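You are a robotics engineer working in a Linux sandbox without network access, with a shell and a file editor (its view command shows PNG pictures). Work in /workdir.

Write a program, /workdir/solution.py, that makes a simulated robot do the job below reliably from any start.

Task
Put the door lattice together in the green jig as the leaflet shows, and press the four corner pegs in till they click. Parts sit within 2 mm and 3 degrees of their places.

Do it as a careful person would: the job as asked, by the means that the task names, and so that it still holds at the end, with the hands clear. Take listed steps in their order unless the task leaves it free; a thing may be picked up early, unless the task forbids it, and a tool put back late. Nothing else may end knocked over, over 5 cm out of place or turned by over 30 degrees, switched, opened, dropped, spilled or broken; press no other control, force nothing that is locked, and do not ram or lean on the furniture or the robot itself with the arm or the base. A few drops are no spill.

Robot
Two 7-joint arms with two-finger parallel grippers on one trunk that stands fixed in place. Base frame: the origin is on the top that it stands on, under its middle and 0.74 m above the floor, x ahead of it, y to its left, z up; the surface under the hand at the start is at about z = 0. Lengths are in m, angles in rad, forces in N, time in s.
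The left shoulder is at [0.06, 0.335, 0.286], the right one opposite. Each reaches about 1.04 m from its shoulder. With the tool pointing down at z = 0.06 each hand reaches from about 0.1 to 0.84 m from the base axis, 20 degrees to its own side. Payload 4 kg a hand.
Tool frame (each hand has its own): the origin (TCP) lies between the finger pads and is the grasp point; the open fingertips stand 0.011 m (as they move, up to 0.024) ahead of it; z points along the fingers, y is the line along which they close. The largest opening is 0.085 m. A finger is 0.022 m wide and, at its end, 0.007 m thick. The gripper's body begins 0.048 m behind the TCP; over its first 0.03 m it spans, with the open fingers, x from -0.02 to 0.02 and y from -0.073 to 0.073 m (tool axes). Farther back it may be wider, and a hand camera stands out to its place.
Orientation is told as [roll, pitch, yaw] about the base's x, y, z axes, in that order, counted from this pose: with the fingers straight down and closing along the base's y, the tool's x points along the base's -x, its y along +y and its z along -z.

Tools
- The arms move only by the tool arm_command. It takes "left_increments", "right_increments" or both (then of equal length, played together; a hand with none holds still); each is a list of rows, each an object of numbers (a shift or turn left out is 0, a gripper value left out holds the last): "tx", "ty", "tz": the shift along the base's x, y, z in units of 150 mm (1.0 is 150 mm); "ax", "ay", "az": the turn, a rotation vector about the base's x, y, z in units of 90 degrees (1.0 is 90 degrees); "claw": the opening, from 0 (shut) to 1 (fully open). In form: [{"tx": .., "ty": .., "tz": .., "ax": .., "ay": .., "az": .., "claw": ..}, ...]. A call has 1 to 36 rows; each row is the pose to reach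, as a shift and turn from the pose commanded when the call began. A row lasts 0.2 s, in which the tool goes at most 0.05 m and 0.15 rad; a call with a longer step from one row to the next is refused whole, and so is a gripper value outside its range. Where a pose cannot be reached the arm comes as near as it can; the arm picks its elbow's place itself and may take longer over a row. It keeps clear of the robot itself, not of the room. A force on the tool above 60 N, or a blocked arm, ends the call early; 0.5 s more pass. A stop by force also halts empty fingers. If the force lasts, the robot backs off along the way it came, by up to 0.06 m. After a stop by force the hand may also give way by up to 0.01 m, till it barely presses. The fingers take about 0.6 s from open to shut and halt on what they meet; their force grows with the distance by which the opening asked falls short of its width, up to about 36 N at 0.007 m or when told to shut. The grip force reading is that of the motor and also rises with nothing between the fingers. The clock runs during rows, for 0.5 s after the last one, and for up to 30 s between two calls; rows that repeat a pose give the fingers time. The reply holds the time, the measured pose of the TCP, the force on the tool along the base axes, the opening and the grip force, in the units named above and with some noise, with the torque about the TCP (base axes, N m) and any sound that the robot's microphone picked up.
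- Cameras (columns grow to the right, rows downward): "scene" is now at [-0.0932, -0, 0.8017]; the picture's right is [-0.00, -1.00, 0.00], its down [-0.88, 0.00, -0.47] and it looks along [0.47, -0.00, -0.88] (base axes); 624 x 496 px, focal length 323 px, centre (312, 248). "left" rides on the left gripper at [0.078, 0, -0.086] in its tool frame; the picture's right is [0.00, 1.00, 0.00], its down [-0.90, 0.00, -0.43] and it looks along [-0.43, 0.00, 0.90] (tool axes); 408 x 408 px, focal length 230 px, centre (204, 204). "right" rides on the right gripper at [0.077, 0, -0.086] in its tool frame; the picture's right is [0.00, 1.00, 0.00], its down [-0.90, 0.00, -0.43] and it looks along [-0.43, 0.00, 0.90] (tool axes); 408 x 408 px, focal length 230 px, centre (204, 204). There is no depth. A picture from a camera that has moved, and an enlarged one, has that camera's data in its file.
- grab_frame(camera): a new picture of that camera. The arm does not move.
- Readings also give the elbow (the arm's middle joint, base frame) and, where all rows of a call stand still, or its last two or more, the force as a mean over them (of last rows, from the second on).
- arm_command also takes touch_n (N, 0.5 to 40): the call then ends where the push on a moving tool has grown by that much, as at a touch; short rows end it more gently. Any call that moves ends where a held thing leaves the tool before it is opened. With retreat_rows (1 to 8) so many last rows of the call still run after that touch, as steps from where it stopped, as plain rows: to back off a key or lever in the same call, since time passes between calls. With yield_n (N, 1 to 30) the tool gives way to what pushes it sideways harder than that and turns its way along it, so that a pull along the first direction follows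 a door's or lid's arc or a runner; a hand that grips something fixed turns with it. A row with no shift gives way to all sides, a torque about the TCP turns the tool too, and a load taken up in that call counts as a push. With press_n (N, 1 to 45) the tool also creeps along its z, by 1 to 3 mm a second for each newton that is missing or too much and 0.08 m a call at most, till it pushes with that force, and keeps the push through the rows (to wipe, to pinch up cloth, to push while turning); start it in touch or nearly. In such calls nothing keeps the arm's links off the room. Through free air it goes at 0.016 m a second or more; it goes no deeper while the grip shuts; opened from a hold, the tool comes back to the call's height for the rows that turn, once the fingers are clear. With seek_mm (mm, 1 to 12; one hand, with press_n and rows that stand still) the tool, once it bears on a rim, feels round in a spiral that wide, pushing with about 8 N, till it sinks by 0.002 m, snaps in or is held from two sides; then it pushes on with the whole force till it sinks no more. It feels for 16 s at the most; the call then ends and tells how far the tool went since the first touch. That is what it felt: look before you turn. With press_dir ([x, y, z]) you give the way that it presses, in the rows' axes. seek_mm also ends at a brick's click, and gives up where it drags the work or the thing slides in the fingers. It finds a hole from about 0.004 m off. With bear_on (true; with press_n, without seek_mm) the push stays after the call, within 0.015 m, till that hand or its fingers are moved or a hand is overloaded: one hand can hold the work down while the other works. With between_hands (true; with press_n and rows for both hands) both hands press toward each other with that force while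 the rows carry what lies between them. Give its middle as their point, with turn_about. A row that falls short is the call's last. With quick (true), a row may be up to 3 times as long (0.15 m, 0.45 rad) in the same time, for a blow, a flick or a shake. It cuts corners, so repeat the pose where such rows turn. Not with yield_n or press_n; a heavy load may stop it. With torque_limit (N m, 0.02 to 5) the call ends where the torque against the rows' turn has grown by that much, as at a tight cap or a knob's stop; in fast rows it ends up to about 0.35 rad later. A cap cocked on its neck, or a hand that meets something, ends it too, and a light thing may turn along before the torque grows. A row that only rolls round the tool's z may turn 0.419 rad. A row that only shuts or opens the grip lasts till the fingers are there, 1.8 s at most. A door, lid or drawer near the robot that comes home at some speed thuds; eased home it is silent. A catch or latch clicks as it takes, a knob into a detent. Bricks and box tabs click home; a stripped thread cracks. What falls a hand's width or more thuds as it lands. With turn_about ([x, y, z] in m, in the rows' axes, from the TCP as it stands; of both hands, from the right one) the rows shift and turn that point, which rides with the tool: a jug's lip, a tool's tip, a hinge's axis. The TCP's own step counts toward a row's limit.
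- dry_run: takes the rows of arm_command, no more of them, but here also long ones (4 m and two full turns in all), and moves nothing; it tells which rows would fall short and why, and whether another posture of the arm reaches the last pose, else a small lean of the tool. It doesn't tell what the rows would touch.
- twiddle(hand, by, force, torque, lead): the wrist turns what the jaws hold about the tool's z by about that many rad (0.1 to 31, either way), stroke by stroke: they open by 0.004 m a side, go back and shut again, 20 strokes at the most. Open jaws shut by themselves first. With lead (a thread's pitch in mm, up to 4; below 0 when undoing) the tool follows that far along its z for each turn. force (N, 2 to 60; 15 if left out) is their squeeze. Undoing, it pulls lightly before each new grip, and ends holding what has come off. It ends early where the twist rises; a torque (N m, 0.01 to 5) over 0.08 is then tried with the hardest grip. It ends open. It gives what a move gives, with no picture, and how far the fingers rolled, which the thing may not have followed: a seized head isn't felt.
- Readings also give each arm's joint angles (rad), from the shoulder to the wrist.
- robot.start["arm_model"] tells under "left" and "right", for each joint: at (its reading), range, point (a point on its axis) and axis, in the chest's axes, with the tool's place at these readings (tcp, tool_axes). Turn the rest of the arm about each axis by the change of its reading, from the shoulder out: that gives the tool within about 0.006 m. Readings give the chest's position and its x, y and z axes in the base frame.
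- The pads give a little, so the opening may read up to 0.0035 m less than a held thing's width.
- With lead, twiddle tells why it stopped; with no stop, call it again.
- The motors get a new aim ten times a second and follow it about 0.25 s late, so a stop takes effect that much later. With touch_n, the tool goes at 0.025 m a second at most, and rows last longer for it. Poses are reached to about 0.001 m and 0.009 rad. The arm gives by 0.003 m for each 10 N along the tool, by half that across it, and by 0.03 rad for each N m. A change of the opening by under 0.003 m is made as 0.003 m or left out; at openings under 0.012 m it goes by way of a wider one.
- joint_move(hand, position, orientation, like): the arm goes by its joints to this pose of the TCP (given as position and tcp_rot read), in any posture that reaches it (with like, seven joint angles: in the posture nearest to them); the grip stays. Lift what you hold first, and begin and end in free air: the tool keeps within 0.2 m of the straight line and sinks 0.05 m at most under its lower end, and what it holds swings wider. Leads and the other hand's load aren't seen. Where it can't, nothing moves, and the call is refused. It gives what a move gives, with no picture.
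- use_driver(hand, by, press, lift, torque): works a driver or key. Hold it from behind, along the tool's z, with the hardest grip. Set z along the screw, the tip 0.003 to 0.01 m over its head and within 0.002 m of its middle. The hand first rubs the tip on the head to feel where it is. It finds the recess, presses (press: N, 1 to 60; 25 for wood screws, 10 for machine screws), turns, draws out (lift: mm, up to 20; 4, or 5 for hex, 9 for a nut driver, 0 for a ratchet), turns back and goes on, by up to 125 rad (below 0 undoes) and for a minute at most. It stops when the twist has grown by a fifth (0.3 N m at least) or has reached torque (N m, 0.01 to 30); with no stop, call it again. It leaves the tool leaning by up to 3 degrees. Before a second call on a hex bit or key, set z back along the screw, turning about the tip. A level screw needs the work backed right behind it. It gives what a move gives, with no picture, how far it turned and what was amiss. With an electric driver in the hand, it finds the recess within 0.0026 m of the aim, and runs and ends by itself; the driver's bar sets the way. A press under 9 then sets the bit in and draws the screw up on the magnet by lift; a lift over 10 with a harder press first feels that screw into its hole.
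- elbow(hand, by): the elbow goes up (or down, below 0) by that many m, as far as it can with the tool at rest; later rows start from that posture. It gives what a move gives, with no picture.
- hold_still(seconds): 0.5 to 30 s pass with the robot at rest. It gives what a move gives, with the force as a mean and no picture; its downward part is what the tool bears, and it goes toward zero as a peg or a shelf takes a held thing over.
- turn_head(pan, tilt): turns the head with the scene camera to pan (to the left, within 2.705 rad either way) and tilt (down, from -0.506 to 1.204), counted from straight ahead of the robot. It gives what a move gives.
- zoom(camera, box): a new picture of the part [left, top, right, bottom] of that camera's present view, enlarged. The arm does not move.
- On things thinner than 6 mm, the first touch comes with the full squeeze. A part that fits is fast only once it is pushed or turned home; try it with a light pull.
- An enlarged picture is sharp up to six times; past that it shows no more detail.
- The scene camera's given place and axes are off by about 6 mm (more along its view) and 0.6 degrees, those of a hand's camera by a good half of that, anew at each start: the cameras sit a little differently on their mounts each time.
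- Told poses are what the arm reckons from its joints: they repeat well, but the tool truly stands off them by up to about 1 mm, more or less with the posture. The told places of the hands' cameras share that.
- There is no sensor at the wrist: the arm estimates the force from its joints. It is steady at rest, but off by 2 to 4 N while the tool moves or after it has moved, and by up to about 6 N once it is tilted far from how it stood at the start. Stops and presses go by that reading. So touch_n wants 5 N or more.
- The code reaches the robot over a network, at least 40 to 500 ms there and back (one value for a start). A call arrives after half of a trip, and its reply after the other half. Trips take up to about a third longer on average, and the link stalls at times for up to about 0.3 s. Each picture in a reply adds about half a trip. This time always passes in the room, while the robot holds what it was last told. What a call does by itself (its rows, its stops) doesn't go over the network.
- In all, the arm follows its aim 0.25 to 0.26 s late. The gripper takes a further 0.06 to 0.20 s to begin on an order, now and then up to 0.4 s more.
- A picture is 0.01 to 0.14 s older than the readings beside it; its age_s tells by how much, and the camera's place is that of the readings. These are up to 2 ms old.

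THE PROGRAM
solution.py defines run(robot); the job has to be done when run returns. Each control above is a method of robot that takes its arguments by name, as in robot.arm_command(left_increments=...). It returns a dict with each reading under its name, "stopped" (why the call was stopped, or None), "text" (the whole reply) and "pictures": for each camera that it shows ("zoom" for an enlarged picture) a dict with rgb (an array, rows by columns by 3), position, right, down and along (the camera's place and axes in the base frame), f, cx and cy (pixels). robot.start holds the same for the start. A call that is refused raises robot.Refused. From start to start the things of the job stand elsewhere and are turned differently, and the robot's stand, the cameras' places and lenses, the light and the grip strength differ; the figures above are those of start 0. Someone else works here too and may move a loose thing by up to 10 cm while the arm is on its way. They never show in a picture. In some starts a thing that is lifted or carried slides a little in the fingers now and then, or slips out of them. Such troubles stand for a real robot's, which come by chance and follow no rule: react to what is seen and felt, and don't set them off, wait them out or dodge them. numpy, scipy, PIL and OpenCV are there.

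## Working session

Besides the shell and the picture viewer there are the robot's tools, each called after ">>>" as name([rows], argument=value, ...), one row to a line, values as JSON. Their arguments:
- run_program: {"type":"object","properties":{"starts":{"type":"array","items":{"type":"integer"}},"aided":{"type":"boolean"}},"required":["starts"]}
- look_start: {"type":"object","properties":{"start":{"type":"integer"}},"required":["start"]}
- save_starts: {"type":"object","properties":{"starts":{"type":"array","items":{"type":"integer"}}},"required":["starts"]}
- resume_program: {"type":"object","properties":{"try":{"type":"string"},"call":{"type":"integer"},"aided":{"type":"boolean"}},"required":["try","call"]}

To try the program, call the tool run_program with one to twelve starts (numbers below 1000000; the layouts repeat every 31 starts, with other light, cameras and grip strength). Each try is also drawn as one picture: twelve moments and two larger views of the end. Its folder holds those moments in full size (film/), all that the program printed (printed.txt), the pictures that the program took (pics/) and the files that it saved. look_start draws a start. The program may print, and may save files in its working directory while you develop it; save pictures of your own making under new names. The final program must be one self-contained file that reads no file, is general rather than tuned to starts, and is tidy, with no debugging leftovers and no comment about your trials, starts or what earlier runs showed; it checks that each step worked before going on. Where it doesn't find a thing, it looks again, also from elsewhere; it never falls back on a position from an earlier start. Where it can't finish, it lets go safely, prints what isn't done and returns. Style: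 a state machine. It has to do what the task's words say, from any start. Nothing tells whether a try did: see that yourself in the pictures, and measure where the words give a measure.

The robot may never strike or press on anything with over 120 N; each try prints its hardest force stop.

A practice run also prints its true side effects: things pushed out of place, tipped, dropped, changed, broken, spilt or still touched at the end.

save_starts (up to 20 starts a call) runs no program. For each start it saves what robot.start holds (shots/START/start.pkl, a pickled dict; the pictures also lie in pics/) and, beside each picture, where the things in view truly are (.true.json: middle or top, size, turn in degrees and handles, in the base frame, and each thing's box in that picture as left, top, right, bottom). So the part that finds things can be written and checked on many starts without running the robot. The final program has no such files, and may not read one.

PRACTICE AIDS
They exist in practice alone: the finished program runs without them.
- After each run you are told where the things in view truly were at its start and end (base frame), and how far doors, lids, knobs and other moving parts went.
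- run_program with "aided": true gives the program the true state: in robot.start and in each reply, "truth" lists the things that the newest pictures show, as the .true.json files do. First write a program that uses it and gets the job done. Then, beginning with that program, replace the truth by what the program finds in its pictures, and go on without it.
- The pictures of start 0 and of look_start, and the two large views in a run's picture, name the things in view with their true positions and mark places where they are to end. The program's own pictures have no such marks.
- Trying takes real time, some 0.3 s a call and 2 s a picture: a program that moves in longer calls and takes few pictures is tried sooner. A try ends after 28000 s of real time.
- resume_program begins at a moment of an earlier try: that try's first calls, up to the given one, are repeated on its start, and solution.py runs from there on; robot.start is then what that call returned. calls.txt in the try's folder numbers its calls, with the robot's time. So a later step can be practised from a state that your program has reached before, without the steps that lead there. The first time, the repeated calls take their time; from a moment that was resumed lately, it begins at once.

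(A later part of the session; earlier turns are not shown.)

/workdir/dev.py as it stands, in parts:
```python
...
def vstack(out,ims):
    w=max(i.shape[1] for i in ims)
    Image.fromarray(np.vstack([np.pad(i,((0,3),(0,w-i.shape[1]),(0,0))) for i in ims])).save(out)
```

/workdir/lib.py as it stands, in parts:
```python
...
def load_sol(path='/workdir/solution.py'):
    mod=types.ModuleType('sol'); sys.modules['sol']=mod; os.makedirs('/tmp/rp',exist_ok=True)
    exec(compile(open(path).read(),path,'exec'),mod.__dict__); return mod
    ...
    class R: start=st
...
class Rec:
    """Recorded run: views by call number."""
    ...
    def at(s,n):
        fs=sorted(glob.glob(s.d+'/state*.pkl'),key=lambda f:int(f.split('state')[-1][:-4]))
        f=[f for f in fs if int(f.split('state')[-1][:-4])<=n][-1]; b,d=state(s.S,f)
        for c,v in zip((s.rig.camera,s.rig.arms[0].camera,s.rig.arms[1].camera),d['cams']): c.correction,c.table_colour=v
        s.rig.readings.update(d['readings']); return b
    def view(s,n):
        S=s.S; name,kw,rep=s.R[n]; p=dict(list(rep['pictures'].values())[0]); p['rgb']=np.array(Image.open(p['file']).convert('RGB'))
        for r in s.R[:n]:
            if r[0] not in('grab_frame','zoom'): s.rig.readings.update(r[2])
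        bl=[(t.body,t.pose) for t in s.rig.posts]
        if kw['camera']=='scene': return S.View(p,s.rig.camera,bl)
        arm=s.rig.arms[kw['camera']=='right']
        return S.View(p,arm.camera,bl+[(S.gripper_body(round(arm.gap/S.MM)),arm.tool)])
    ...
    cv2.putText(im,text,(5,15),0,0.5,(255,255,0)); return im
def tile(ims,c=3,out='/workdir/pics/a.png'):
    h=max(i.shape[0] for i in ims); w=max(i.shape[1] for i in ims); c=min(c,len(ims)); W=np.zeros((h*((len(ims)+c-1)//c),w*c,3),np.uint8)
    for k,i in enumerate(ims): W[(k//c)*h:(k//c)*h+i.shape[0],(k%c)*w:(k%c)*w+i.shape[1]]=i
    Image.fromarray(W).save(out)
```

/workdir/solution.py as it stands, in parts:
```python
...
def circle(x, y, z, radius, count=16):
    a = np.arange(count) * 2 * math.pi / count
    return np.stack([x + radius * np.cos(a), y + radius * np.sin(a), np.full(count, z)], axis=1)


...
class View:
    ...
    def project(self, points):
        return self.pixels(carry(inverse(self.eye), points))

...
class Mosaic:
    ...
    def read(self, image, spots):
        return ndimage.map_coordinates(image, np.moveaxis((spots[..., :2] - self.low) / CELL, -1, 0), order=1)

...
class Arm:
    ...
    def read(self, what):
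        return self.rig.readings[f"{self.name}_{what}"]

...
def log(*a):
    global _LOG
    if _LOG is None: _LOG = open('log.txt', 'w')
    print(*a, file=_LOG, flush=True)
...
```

```bash
cd /workdir && sed -n '612,650p' runs/032_start27/log.txt | cut -c1-220; cat lib.py | head -40; grep -n "turned" runs/032_start27/log.txt | cut -c1-100
```

```text
   travel left [328.8  -80.72  57.75] [  1.32 -22.5    0.  ] 8 miss 1.0 None
   pic 379 zoom
   pre [ -0.58  -0.39  -0.     0.    -0.   -34.49] [0.1  0.04 0.   0.   0.   4.61] 1.00 90
   down 0.34919429906070043 0.79456828795728 [-1.0, -0.5, 2.2]
   grip 14.1 34.6 [-1.0, -0.7, 2.2]
STATE carry t 912 tries 2
   travel left [ 224.22 -402.72   96.54] [48.84 67.83 -0.46] 27 miss 0.5 None
   pic 385 zoom
   turned (array([-0.01,  0.17,  0.  ]), np.float64(0.8939393939393939))
   likeliest pegU(210,-420,85 q1.00) 0.06 pegU(211,-419,88 q1.00) 0.12 pegU(211,-420,85 q0.90) 0.21 pegU(211,-420,85 q0.89) 0.22
STATE lay_down t 918 tries 2
   travel left [309.49 227.55  59.5 ] [ 89.4  -21.94   0.29] 28 miss 0.8 None
   call 387 arm_command | stopped in row 8 (left hand): the force on the tool changed by as much as was asked; the commanded pose now lies on the row's line, as far along as the tool got | ["left joints allow a turn abou
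   laid 2.0996467545126225 [-2.5, -0.3, 2.8]
STATE choose t 942 tries 2
   saved 389
   errand left pegS(310,239,7 q1.00) carry [-118.   88.   30.] cost 0.21 open 26 [ 90.  -22.5  -0. ] [-5.08  0.   24.46]
STATE approach t 942 tries 2
   travel left [329.77 269.64 147.66] [90. 10. -0.] 8 miss 0.5 None
   pic 391 grab_frame
   seen pegS(310,240,7 q0.93)
STATE choose t 950 tries 3
   saved 391
   errand left pegS(310,240,7 q0.93) carry [-118.   88.   30.] cost 0.22 open 26 [ 89.79 -22.5    0.  ] [-5.08  0.   24.46]
STATE take t 950 tries 3
   travel left [309.63 225.75  57.75] [ 89.79 -22.5    0.  ] 8 miss 0.4 None
   pic 393 zoom
   pre [-1.16 -0.36 -0.   -0.    0.    0.78] [0.08 0.04 0.   0.   0.   4.49] 1.00 90
   down 0.2491978397502273 0.5618622199583775 [-1.6, 0.2, 1.8]
   grip 14.1 34.5 [-1.4, -0.1, 1.7]
STATE carry t 964 tries 3
   travel left [ 223.84 -402.39   97.5 ] [50.03 67.42 -0.03] 29 miss 0.8 None
   pic 398 zoom
   turned (array([-0.01,  0.09,  0.  ]), np.float64(0.9473684210526315))
   likeliest pegU(210,-419,83 q0.94) 0.16 pegU(211,-419,86 q1.00) 0.19 pegU(210,-419,83 q0.95) 0.20 pegU(210,-419,83 q0.95) 0.20
STATE lay_down t 970 tries 3
   travel left [308.95 225.02  59.06] [ 89.76 -22.96  -0.57] 28 miss 0.6 None
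   call 400 arm_command | stopped in row 8 (left hand): the force on the tool changed by as much as was asked; the commanded pose now lies on the row's line, as far along as the tool got | ["left joints allow a turn abou
   laid 2.742923853098458 [-2.7, -0.5, 2.1]
import sys,os,types,glob,pickle,numpy as np
from PIL import Image
def load_sol(path='/workdir/solution.py'):
    mod=types.ModuleType('sol'); sys.modules['sol']=mod; os.makedirs('/tmp/rp',exist_ok=True)
    exec(compile(open(path).read(),path,'exec'),mod.__dict__); return mod
def fake_rig(S,d='/workdir/runs/010_start1'):
    from rp import replies
    st=replies(d)[0][2]
    for p in st['pictures'].values(): p['rgb']=np.zeros((408,408,3),np.uint8)
    class R: start=st
    return S.Rig(R())
def state(S,f):
    d=pickle.load(open(f,'rb')); b=S.Bench(d['jig'],[S.Thing(*t) for t in d['walls']])
    allp=[p for s in b.steps for p in s]; b.filled=[allp[i] for i in d['filled']]; b.loose=[S.Thing(*t) for t in d['loose']]
    return b,d
import json,cv2
class Rec:
    """Recorded run: views by call number."""
    def __init__(s,S,d):
        from rp import replies
        s.S,s.d=S,d; s.R=R=replies(d); F=[f for f in sorted(glob.glob(d+'/pics/*.png')) if not os.path.basename(f).startswith('000_')]
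        meta=[json.load(open(f[:-4]+'.json')) for f in F]; k=0
        for i,(n,kw,rep) in enumerate(R[1:],1):
            for cam,p in (rep.get('pictures') or {}).items():
                while k<len(F) and not(np.allclose(meta[k]['position'],p['position'],atol=1e-6) and abs(meta[k]['cx']-p['cx'])<1e-3 and abs(meta[k]['cy']-p['cy'])<1e-3): k+=1
                p['file']=F[k]; k+=1
        s.rig=fake_rig(S,d)
    def at(s,n):
        fs=sorted(glob.glob(s.d+'/state*.pkl'),key=lambda f:int(f.split('state')[-1][:-4]))
        f=[f for f in fs if int(f.split('state')[-1][:-4])<=n][-1]; b,d=state(s.S,f)
        for c,v in zip((s.rig.camera,s.rig.arms[0].camera,s.rig.arms[1].camera),d['cams']): c.correction,c.table_colour=v
        s.rig.readings.update(d['readings']); return b
    def view(s,n):
        S=s.S; name,kw,rep=s.R[n]; p=dict(list(rep['pictures'].values())[0]); p['rgb']=np.array(Image.open(p['file']).convert('RGB'))
        for r in s.R[:n]:
            if r[0] not in('grab_frame','zoom'): s.rig.readings.update(r[2])
        bl=[(t.body,t.pose) for t in s.rig.posts]
        if kw['camera']=='scene': return S.View(p,s.rig.camera,bl)
        arm=s.rig.arms[kw['camera']=='right']
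        return S.View(p,arm.camera,bl+[(S.gripper_body(round(arm.gap/S.MM)),arm.tool)])
521:   turned (array([-0.  ,  0.01, -0.  ]), np.float64(0.8888888888888888))
555:   turned (array([ 0., -0., -0.]), np.float64(0.8867924528301887))
620:   turned (array([-0.01,  0.17,  0.  ]), np.float64(0.8939393939393939))
645:   turned (array([-0.01,  0.09,  0.  ]), np.float64(0.9473684210526315))
670:   turned (array([-0.01,  0.14,  0.  ]), np.float64(0.8813559322033898))
695:   turned (array([-0.01,  0.13,  0.  ]), np.float64(0.896551724137931))
720:   turned (array([-0.  ,  0.09, -0.  ]), np.float64(0.7833333333333333))
745:   turned (array([-0.01,  0.14, -0.  ]), np.float64(0.8620689655172413))
770:   turned (array([-0.01,  0.09, -0.  ]), np.float64(0.9464285714285714))
795:   turned (array([-0.01,  0.14,  0.  ]), np.float64(0.9137931034482759))
820:   turned (array([-0.01,  0.08, -0.  ]), np.float64(0.9464285714285714))
845:   turned (array([-0.02,  0.1 , -0.  ]), np.float64(0.875))
870:   turned (array([-0.01,  0.1 , -0.  ]), np.float64(0.8771929824561403))
895:   turned (array([-0.01,  0.09, -0.  ]), np.float64(0.8181818181818182))
920:   turned (array([-0.  ,  0.13, -0.  ]), np.float64(0.9137931034482759))
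945:   turned (array([-0.01,  0.15, -0.  ]), np.float64(0.90625))
970:   turned (array([-0.  ,  0.06, -0.  ]), np.float64(0.8545454545454545))
995:   turned (array([-0.  ,  0.07,  0.  ]), np.float64(0.8421052631578947))
1020:   turned (array([0.  , 0.06, 0.  ]), np.float64(0.8360655737704918))
1092:   turned (array([0.02, 0.  , 0.  ]), np.float64(0.9818181818181818))
1153:   turned (array([ 0., -0.,  0.]), np.float64(0.9642857142857143))
```

```bash
cd /workdir && cat > t46.py <<'E'
from lib import *
S=load_sol('/workdir/runs/032_start27/solution.py'); R=Rec(S,'/workdir/runs/032_start27')
import re
L=open('/workdir/runs/032_start27/log.txt').read().split('\n')
ns=[int(L[i-1].split()[1]) for i,l in enumerate(L) if 'turned (' in l and L[i-1].strip().startswith('pic')]
print(ns)
ims=[]
for n in ns[:2]+ns[2:7]+ns[-3:-2]:
    R.at(n); v=R.view(n)
    im=(255*np.clip(v.rgb*1.4/255,0,1)**0.85).astype(np.uint8); im=cv2.resize(im,(480,480),interpolation=cv2.INTER_CUBIC)
    cv2.putText(im,str(n),(5,15),0,0.5,(255,255,0)); ims.append(im)
Image.fromarray(np.vstack([np.hstack(ims[:4]),np.hstack(ims[4:8])])).save('/workdir/pics/a.png')
E
python3 t46.py
```

```text
[316, 338, 385, 398, 412, 428, 441, 454, 467, 480, 493, 507, 521, 535, 549, 563, 576, 589, 602, 657, 694]
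```

View /workdir/pics/a.png

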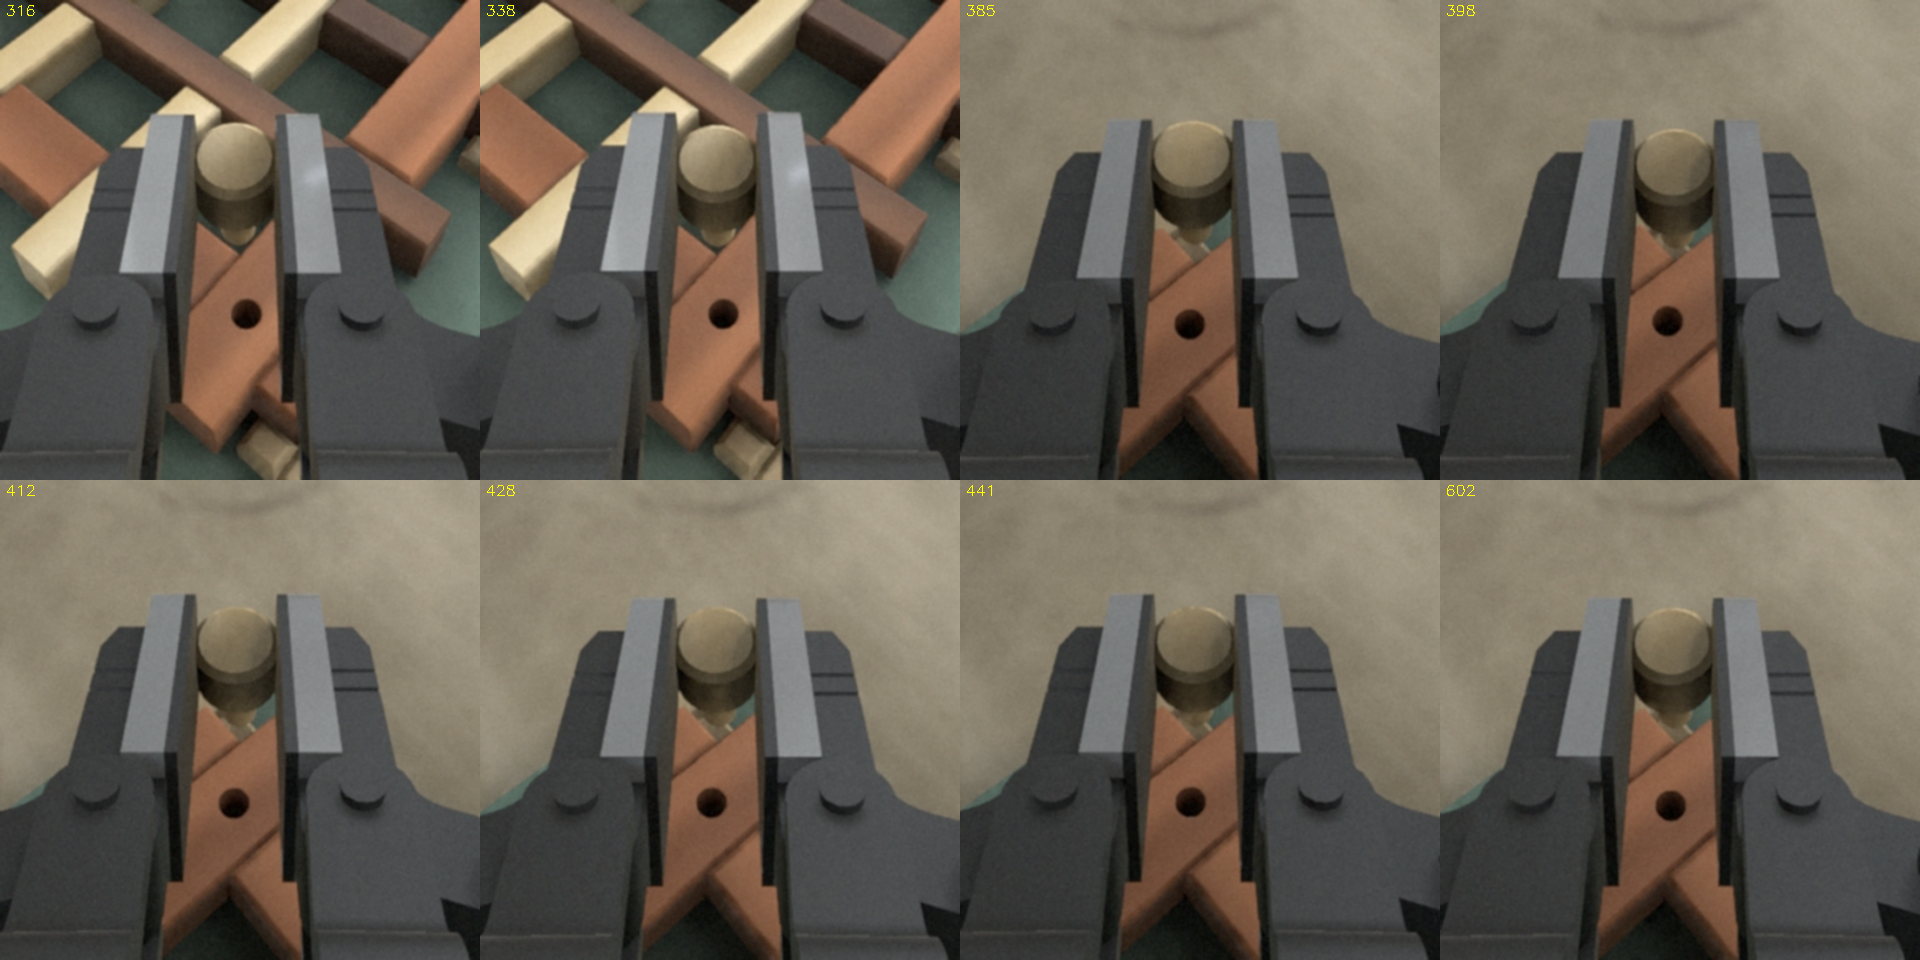

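```bash
cd /workdir && sed -n '513,567p' runs/032_start27/log.txt | cut -c1-200; echo ------; grep -n "TROUBLE\|errand\|astray\|laid\|pass \|no way" runs/032_start58/log.txt | cut -c1-200 | head -90
```

```text
   travel left [332.62 -91.54  57.75] [ 45.67 -22.5    0.  ] 8 miss 1.1 None
   pic 311 zoom
   pre [ -0.33   0.37  -0.     0.     0.   -30.81] [0.07 0.07 0.   0.   0.   4.94] 0.99 90
   down -0.45080445122000834 0.45298629703716825 [0.0, 0.1, 1.4]
   grip 14.1 34.3 [-0.1, 0.0, 1.5]
STATE carry t 659 tries 2
   travel left [ 403.99 -171.04   97.05] [39.44 67.48 -0.15] 19 miss 0.6 None
   pic 316 zoom
   turned (array([-0.  ,  0.01, -0.  ]), np.float64(0.8888888888888888))
   free [  1.24  -0.64   0.33  -2.6  -67.67 -12.56] [0.46 0.07 0.61 9.68 8.91 7.19] 0.93 54
   held [  1.17  -0.61   0.41  -3.19 -65.04  -7.82] [0.39 0.07 0.51 9.55 8.64 6.52] 0.96 54
   jig [-1.93 -1.24 -0.04 -0.26 -0.22  0.6 ] [0.22 0.14 0.5  1.8  1.96 0.96] 0.96 136
STATE insert t 664 tries 2
   pic 319 zoom
   jig [-0.41 -0.39 -0.01 -0.12 -0.03 -0.49] [0.17 0.13 0.29 0.95 0.99 0.89] 1.00 109
   call 322 arm_command | stopped in row 4 (left hand): the force on the tool changed by as much as was asked; the commanded pose now lies on the row's line, as far along as the tool got | ["left join
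   insert -1.2299884442402986 [ 0.26 -0.04  9.23] [-0.4, -0.7, 2.2]
TROUBLE a peg does not go into its hole 
STATE recover t 672 tries 3
STATE lay_down t 674 tries 3
   travel left [309.24 225.49  59.03] [ 89.5  -18.79  -0.13] 25 miss 0.8 None
   call 326 arm_command | stopped in row 8 (left hand): the force on the tool changed by as much as was asked; the commanded pose now lies on the row's line, as far along as the tool got | ["left join
   laid 2.869079885654352 [-2.1, 0.3, 2.0]
STATE choose t 696 tries 3
   saved 328
   errand left pegS(310,237,7 q1.00) carry [118. -88.  30.] cost 0.11 open 26 [ 90.  -22.5  -0. ] [-5.08  0.   24.46]
STATE approach t 696 tries 3
   travel left [296.9  252.02 177.66] [90. 10. -0.] 7 miss 1.3 None
   pic 330 grab_frame
   seen pegS(308,239,7 q0.93)
STATE choose t 709 tries 4
   saved 330
   errand left pegS(308,239,7 q0.93) carry [118. -88.  30.] cost 0.11 open 26 [ 92.03 -22.5    0.  ] [-5.08  0.   24.46]
STATE take t 709 tries 4
   travel left [308.2  224.63  57.75] [ 92.03 -22.5    0.  ] 8 miss 1.2 None
   pic 332 zoom
   pre [ -1.81   0.72  -0.     0.     0.   -41.82] [0.08 0.06 0.   0.   0.   5.14] 1.00 90
   down -0.7508012783757796 0.8345351328798823 [-2.7, 0.4, 2.5]
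   grip 14.1 35.0 [-2.5, 0.1, 2.6]
STATE carry t 727 tries 4
   travel left [ 403.52 -171.09   97.26] [39.69 67.6  -0.06] 27 miss 0.7 None
   pic 338 zoom
   turned (array([ 0., -0., -0.]), np.float64(0.8867924528301887))
   free [  1.26  -0.9    0.7    0.91 -49.16   6.63] [ 0.55  0.07  0.72  9.64 10.52  7.78] 0.87 55
   held [ 1.44 -0.85  0.79  1.02  0.87  2.72] [0.41 0.07 0.54 9.41 7.65 6.57] 0.92 52
   jig [-1.9  -1.43  0.05 -0.09 -0.26  0.19] [0.22 0.14 0.5  1.8  1.96 0.98] 0.96 137
STATE insert t 734 tries 4
   pic 341 zoom
   jig [-0.27  0.04 -0.03 -0.11 -0.04 -1.09] [0.16 0.12 0.3  0.95 0.99 0.9 ] 1.00 101
   insert 6.784021196795782 [0.67 0.55 1.22] [-0.7, 1.0, 6.1]
STATE press_peg t 747 tries 4
   travel left [ 386.29 -185.45  110.46] [39.59  0.    0.  ] 12 miss 1.0 None
   pic 351 zoom
   jig [ 2.52  1.54 -0.04 -0.19  0.35  1.78] [0.26 0.16 0.39 1.95 1.93 1.61] 0.78 155
   measure peg [118. -88.  30.] [-0.07  0.4   6.69 -0.07  0.03  6.69] [ 0.2   0.23  0.61 22.53 19.22  0.  ] 0.98 62
------
33:   errand right railU(323,-22,9 q0.98) carry [  0. -88.  21.] cost 0.61 open 32 [174.87   0.    -0.  ] [-42.     0.    20.44]
40:   errand right railU(323,-22,9 q0.96) carry [  0. -88.  21.] cost 0.61 open 32 [174.79   0.    -0.  ] [-42.     0.    20.44]
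69:   errand right railU(111,-115,9 q0.93) carry [ 0. 88. 21.] cost 1.95 open 32 [177.47 -25.     0.  ] [-47.67   0.    47.39]
76:   errand right railU(111,-115,9 q0.96) carry [ 0. 88. 21.] cost 1.95 open 32 [177.44 -25.    -0.  ] [-47.67  -0.    47.39]
85:TROUBLE a long frame rail slipped out of the fingers 
98:   astray [ 236.04 -195.75   59.46] 3 railS(185,-116,10 q0.96)
101:   errand right railS(185,-116,10 q0.96) hand_over None cost 0.58 open 30 [-179.2  -15.    -0. ] [-4.79  0.   25.53]
110:TROUBLE a long frame rail slipped out of the fingers 
127:   astray [408.62 -70.78  90.14] 4 railD(376,-14,9 q0.92)
130:   errand right railD(376,-14,9 q0.92) hand_over None cost 4.09 open 32 [-179.58    0.      0.  ] [12.    0.   20.44]
141:   pass [-0.5   1.94 -0.02  5.06  4.57  4.33] [0.15 0.38 0.41 9.26 4.3  4.03] 0.98 142
147:   laid 3.774450055249196 [1.1, 0.6, 2.5]
150:   errand right railS(490,19,10 q1.00) hand_over None cost 0.05 open 30 [-135.    0.    0.] [-0.    0.   21.41]
158:   errand right railS(489,19,10 q0.98) hand_over None cost 0.05 open 30 [-135.03    0.      0.  ] [ 0.    0.   21.41]
167:   travel left [ 350.75 -480.28  140.05] [ -0.15   0.42 -44.91] 0 miss 1168.3 no way leads there
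168:TROUBLE the left hand did not get to its pose (no way leads there) 
173:   laid 9.499999855632522 [-2.5, -0.2, 0.2]
176:   errand right railS(490,19,10 q1.00) hand_over None cost 0.05 open 30 [-135.   -0.   -0.] [-0.    0.   21.41]
183:   errand right railS(492,19,10 q0.96) hand_over None cost 0.05 open 30 [-135.32    0.      0.  ] [ 0.   -0.   21.41]
192:   travel left [ 355.52 -480.98  139.56] [ -0.09  -0.18 -45.14] 0 miss 1170.1 no way leads there
193:TROUBLE the left hand did not get to its pose (no way leads there) 
198:   laid 15.000000254349336 [-3.0, 1.2, 1.3]
221:   astray [ 280.   -720.59    9.9 ] 4 railS(276,-721,20 q0.96) stileU(182,-568,9 q0.96) paleU(235,-633,9 q0.86) paleU(130,-725,9 q0.96) paleU(247,-866,9 q0.97)
224:   errand right railS(276,-721,20 q0.96) lay_down None cost 0.12 open 30 [ 88.83  -3.06 -41.64] [-24.     0.    21.41]
233:   laid 3.773834327864146 [-0.9, -0.9, 6.7]
236:   errand right railS(460,-81,10 q1.00) hand_over None cost 0.00 open 30 [-90.  -0.  -0.] [ 0.   -0.   21.41]
244:   errand right railS(461,-81,10 q0.97) hand_over None cost 0.00 open 30 [89.6  0.  -0. ] [ 0.   -0.   21.41]
253:   travel left [ 349.75 -480.85  140.03] [ -0.11  -0.18 -44.74] 0 miss 1168.7 no way leads there
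254:TROUBLE the left hand did not get to its pose (no way leads there) 
259:   laid 3.8999999372564575 [-0.7, 1.0, -0.5]
262:   errand right railS(460,-1,10 q1.00) hand_over None cost 0.10 open 30 [-135.   -0.    0.] [-0.    0.   21.41]
269:   errand right railS(460,-2,10 q0.90) hand_over None cost 0.10 open 30 [-134.85    0.      0.  ] [ 0.    0.   21.41]
280:   pass [ 0.74  1.57  0.99 -0.62  0.93 -1.19] [0.3  0.68 0.69 9.32 5.81 5.84] 0.93 149
286:   laid 3.481667540727644 [1.9, 0.4, 1.8]
289:   errand left railU(460,-81,9 q1.00) carry [ 0. 88. 21.] cost 1.97 open 32 [-90. -15.   0.] [-45.59   0.    35.46]
296:   errand left railU(461,-82,9 q0.86) carry [ 0. 88. 21.] cost 1.97 open 32 [-89.91 -15.    -0.  ] [-45.59   0.    35.46]
322:   errand right darkU(282,219,9 q0.98) carry [ 0.  0. 21.] cost 1.12 open 24 [154.95 -15.     0.  ] [-45.59   0.    35.66]
330:   errand right darkU(282,218,9 q1.00) carry [ 0.  0. 21.] cost 1.12 open 24 [155.16 -15.     0.  ] [-45.59   0.    35.66]
361:   errand right stileU(201,-504,9 q0.87) carry [118.   0.  21.] cost 0.66 open 32 [-179.6  -15.     0. ] [-22.41  -0.    29.25]
368:   errand right stileU(201,-504,9 q0.81) carry [118.   0.  21.] cost 0.66 open 32 [-179.66  -15.     -0.  ] [-22.41  -0.    29.25]
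397:   errand right stileU(181,-568,9 q0.72) carry [-118.    0.   21.] cost 0.64 open 32 [-171.  -15.   -0.] [-22.41   0.    29.25]
404:   errand right stileU(181,-568,9 q0.96) carry [-118.    0.   21.] cost 0.64 open 32 [-171.09  -15.      0.  ] [-22.41   0.    29.25]
433:   errand right paleU(499,-616,9 q0.99) carry [72.  0. 21.] cost 0.65 open 24 [ 85.73 -15.    -0.  ] [-22.41   0.    29.45]
440:   errand right paleU(499,-614,9 q0.83) carry [72.  0. 21.] cost 0.65 open 24 [ 85.73 -15.    -0.  ] [-22.41   0.    29.45]
447:   errand right paleU(499,-615,9 q0.92) carry [72.  0. 21.] cost 0.65 open 24 [ 85.71 -15.    -0.  ] [-22.41   0.    29.45]
476:   errand right paleU(235,-634,9 q0.95) carry [24.  0. 21.] cost 0.65 open 24 [172.42 -15.     0.  ] [-22.41   0.    29.45]
483:   errand right paleU(235,-633,9 q0.94) carry [24.  0. 21.] cost 0.65 open 24 [172.6 -15.    0. ] [-22.41   0.    29.45]
490:   errand right paleU(236,-633,9 q0.91) carry [24.  0. 21.] cost 0.65 open 24 [172.55 -15.     0.  ] [-22.41   0.    29.45]
519:   errand right paleU(127,-725,9 q0.95) carry [-24.   0.  21.] cost 0.66 open 24 [  9.78 -15.    -0.  ] [-22.41   0.    29.45]
527:   errand right paleU(130,-725,9 q0.87) carry [-24.   0.  21.] cost 0.66 open 24 [  9.92 -15.    -0.  ] [-22.41   0.    29.45]
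534:   errand right paleU(130,-726,9 q1.00) carry [-24.   0.  21.] cost 0.66 open 24 [  9.88 -15.    -0.  ] [-22.41   0.    29.45]
564:   errand right paleU(247,-867,9 q0.70) carry [-72.   0.  21.] cost 0.76 open 24 [134.89 -15.    -0.  ] [-22.41  -0.    29.45]
571:   errand right paleU(247,-866,9 q0.89) carry [-72.   0.  21.] cost 0.76 open 24 [134.85 -15.     0.  ] [-22.41   0.    29.45]
578:   errand right paleU(247,-866,9 q0.80) carry [-72.   0.  21.] cost 0.76 open 24 [134.72 -15.     0.  ] [-22.41   0.    29.45]
607:   errand right darkD(245,36,9 q0.87) carry [  0. -44.  21.] cost 1.02 open 24 [174.48 -15.    -0.  ] [-45.59  -0.    35.66]
614:   errand right darkD(246,36,9 q1.00) carry [  0. -44.  21.] cost 1.02 open 24 [174.59 -15.     0.  ] [-45.59  -0.    35.66]
643:   errand right darkD(272,106,9 q0.97) carry [ 0. 44. 21.] cost 1.42 open 24 [173.74 -25.    -0.  ] [-42.23   0.    45.05]
650:   errand right darkD(272,106,9 q0.98) carry [ 0. 44. 21.] cost 1.42 open 24 [173.66 -25.    -0.  ] [-42.23  -0.    45.05]
677:   errand right pegS(423,-712,7 q1.00) lay_down None cost 2.51 open 26 [148.72 -22.5    0.  ] [ 5.08 -0.   20.25]
684:   errand right pegS(423,-712,7 q0.79) lay_down None cost 2.51 open 26 [148.37 -22.5    0.  ] [ 5.08  0.   20.25]
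694:   laid 4.000001276325025 [0.3, -0.3, 0.8]
697:   errand left pegS(340,-81,7 q1.00) carry [118. -88.  30.] cost 0.79 open 26 [ 45.  -22.5   0. ] [-5.08  0.   24.46]
706:   errand left pegS(340,-80,7 q0.93) carry [118. -88.  30.] cost 0.76 open 26 [ 48.58 -22.5    0.  ] [-5.08 -0.   24.46]
742:   errand right pegS(354,-732,7 q0.86) lay_down None cost 2.51 open 26 [112.55 -22.5    0.  ] [ 5.08 -0.   20.25]
750:   errand right pegS(355,-732,7 q0.82) lay_down None cost 2.51 open 26 [109.  -22.5   0. ] [ 5.08 -0.   20.25]
760:   laid 3.900001751236979 [-1.6, -0.7, 3.2]
763:   errand left pegS(340,-81,7 q1.00) carry [-118.   88.   30.] cost 0.84 open 26 [ -0.  -22.5   0. ] [-5.08  0.   24.46]
772:   errand left pegS(340,-83,7 q1.00) carry [-118.   88.   30.] cost 0.85 open 26 [  0.9 -22.5   0. ] [-5.08  0.   24.46]
814:   errand right pegS(482,-784,7 q1.00) lay_down None cost 2.63 open 26 [133.07   0.     0.  ] [ 5.5  -0.   18.31]
822:   errand right pegS(482,-784,7 q0.86) lay_down None cost 2.63 open 26 [132.22   0.     0.  ] [ 5.5   0.   18.31]
832:   laid 2.8000014995655174 [-0.8, -0.1, 0.5]
835:   errand left pegS(340,-81,7 q1.00) carry [118.  88.  30.] cost 0.84 open 26 [ 45.  -22.5   0. ] [-5.08  0.   24.46]
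844:   errand left pegS(342,-82,7 q0.86) carry [118.  88.  30.] cost 0.81 open 26 [ 47.91 -22.5    0.  ] [-5.08  0.   24.46]
894:   errand right pegS(497,-328,7 q1.00) lay_down None cost 2.63 open 26 [-172.49    0.      0.  ] [ 5.5   0.   18.31]
901:   errand right pegS(497,-327,7 q0.75) lay_down None cost 2.63 open 26 [-174.35    0.      0.  ] [ 5.5  -0.   18.31]
911:   laid 4.000001080522425 [-2.3, 0.4, -1.1]
914:   errand left pegS(340,-81,7 q1.00) carry [-118.  -88.   30.] cost 0.93 open 26 [ 45.  -22.5   0. ] [-5.08  0.   24.46]
923:   errand left pegS(343,-82,7 q0.89) carry [-118.  -88.   30.] cost 0.90 open 26 [ 47.35 -22.5   -0.  ] [-5.08  0.   24.46]
```

```bash
cd /workdir && ls runs/032_start58/pics | head -12; cat runs/*/log.txt | grep -A8 "turned (" | python3 -c "
import sys,re
import numpy as np
L=sys.stdin.read().split('\n'); out=[]
t=h=None
for l in L:
    if 'turned (' in l: t=[float(x) for x in re.findall(r'-?\d+\.\d*',l.split(']')[0])][1]; h=None
    elif l.strip().startswith('held'): h=[float(x) for x in l.split('[')[1].split(']')[0].split()]; out.append((t,h[4],h[0],h[2]))
a=np.array(out); print(len(a)); print(np.percentile(a,[1,5,25,50,75,95,99],axis=0).round(3))
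"; grep -c "does not go into its hole" runs/0[23]*/log.txt | grep -v ":0"
```

```text
000_left.json
000_left.png
000_right.json
000_right.png
000_scene.json
000_scene.png
006_scene.json
006_scene.png
008_scene.json
008_scene.png
009_zoom.json
009_zoom.png
193
[[-3.1000e-02 -4.9648e+01 -1.1000e+00 -1.5300e+00]
 [ 0.0000e+00 -2.1500e+01 -8.3000e-01 -1.2480e+00]
 [ 0.0000e+00 -1.1190e+01 -5.0000e-02 -7.4000e-01]
 [ 0.0000e+00 -7.5700e+00  4.9000e-01 -2.0000e-01]
 [ 1.0000e-02 -2.3700e+00  1.2900e+00  2.0000e-01]
 [ 1.0000e-02  2.0620e+00  1.8700e+00  6.1000e-01]
 [ 5.1000e-02  2.1862e+01  2.3020e+00  1.1320e+00]]
runs/027_start12/log.txt:1
runs/032_start27/log.txt:1
```

```bash
cd /workdir && python3 - <<'E'
from lib import *
S=load_sol('/workdir/runs/032_start58/solution.py'); R=Rec(S,'/workdir/runs/032_start58')
ns=[i for i,(n,kw,rep) in enumerate(R.R) if n=='grab_frame' and kw['camera']=='scene']
print(ns)
R2=Rec(S,'/workdir/runs/032_start61'); ns2=[i for i,(n,kw,rep) in enumerate(R2.R) if n=='grab_frame' and kw['camera']=='scene']
ims=[]
for r,n in((R,ns[1]),(R2,ns2[1])):
    v=r.view(n); im=cv2.resize(v.rgb.astype(np.uint8),None,fx=1.5,fy=1.5)
    for x in np.arange(0.1,0.61,0.1):
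        for y in np.arange(-0.9,0.91,0.1):
            u=v.project([(x,y,0)])[0]*1.5; cv2.circle(im,(int(u[0]),int(u[1])),2,(255,0,0) if abs(abs(y)-0.5)<0.01 else (255,255,0),-1)
    ims.append(im)
Image.fromarray(np.hstack(ims)).save('pics/a.png')
E
```

```text
[4, 6, 594]
```

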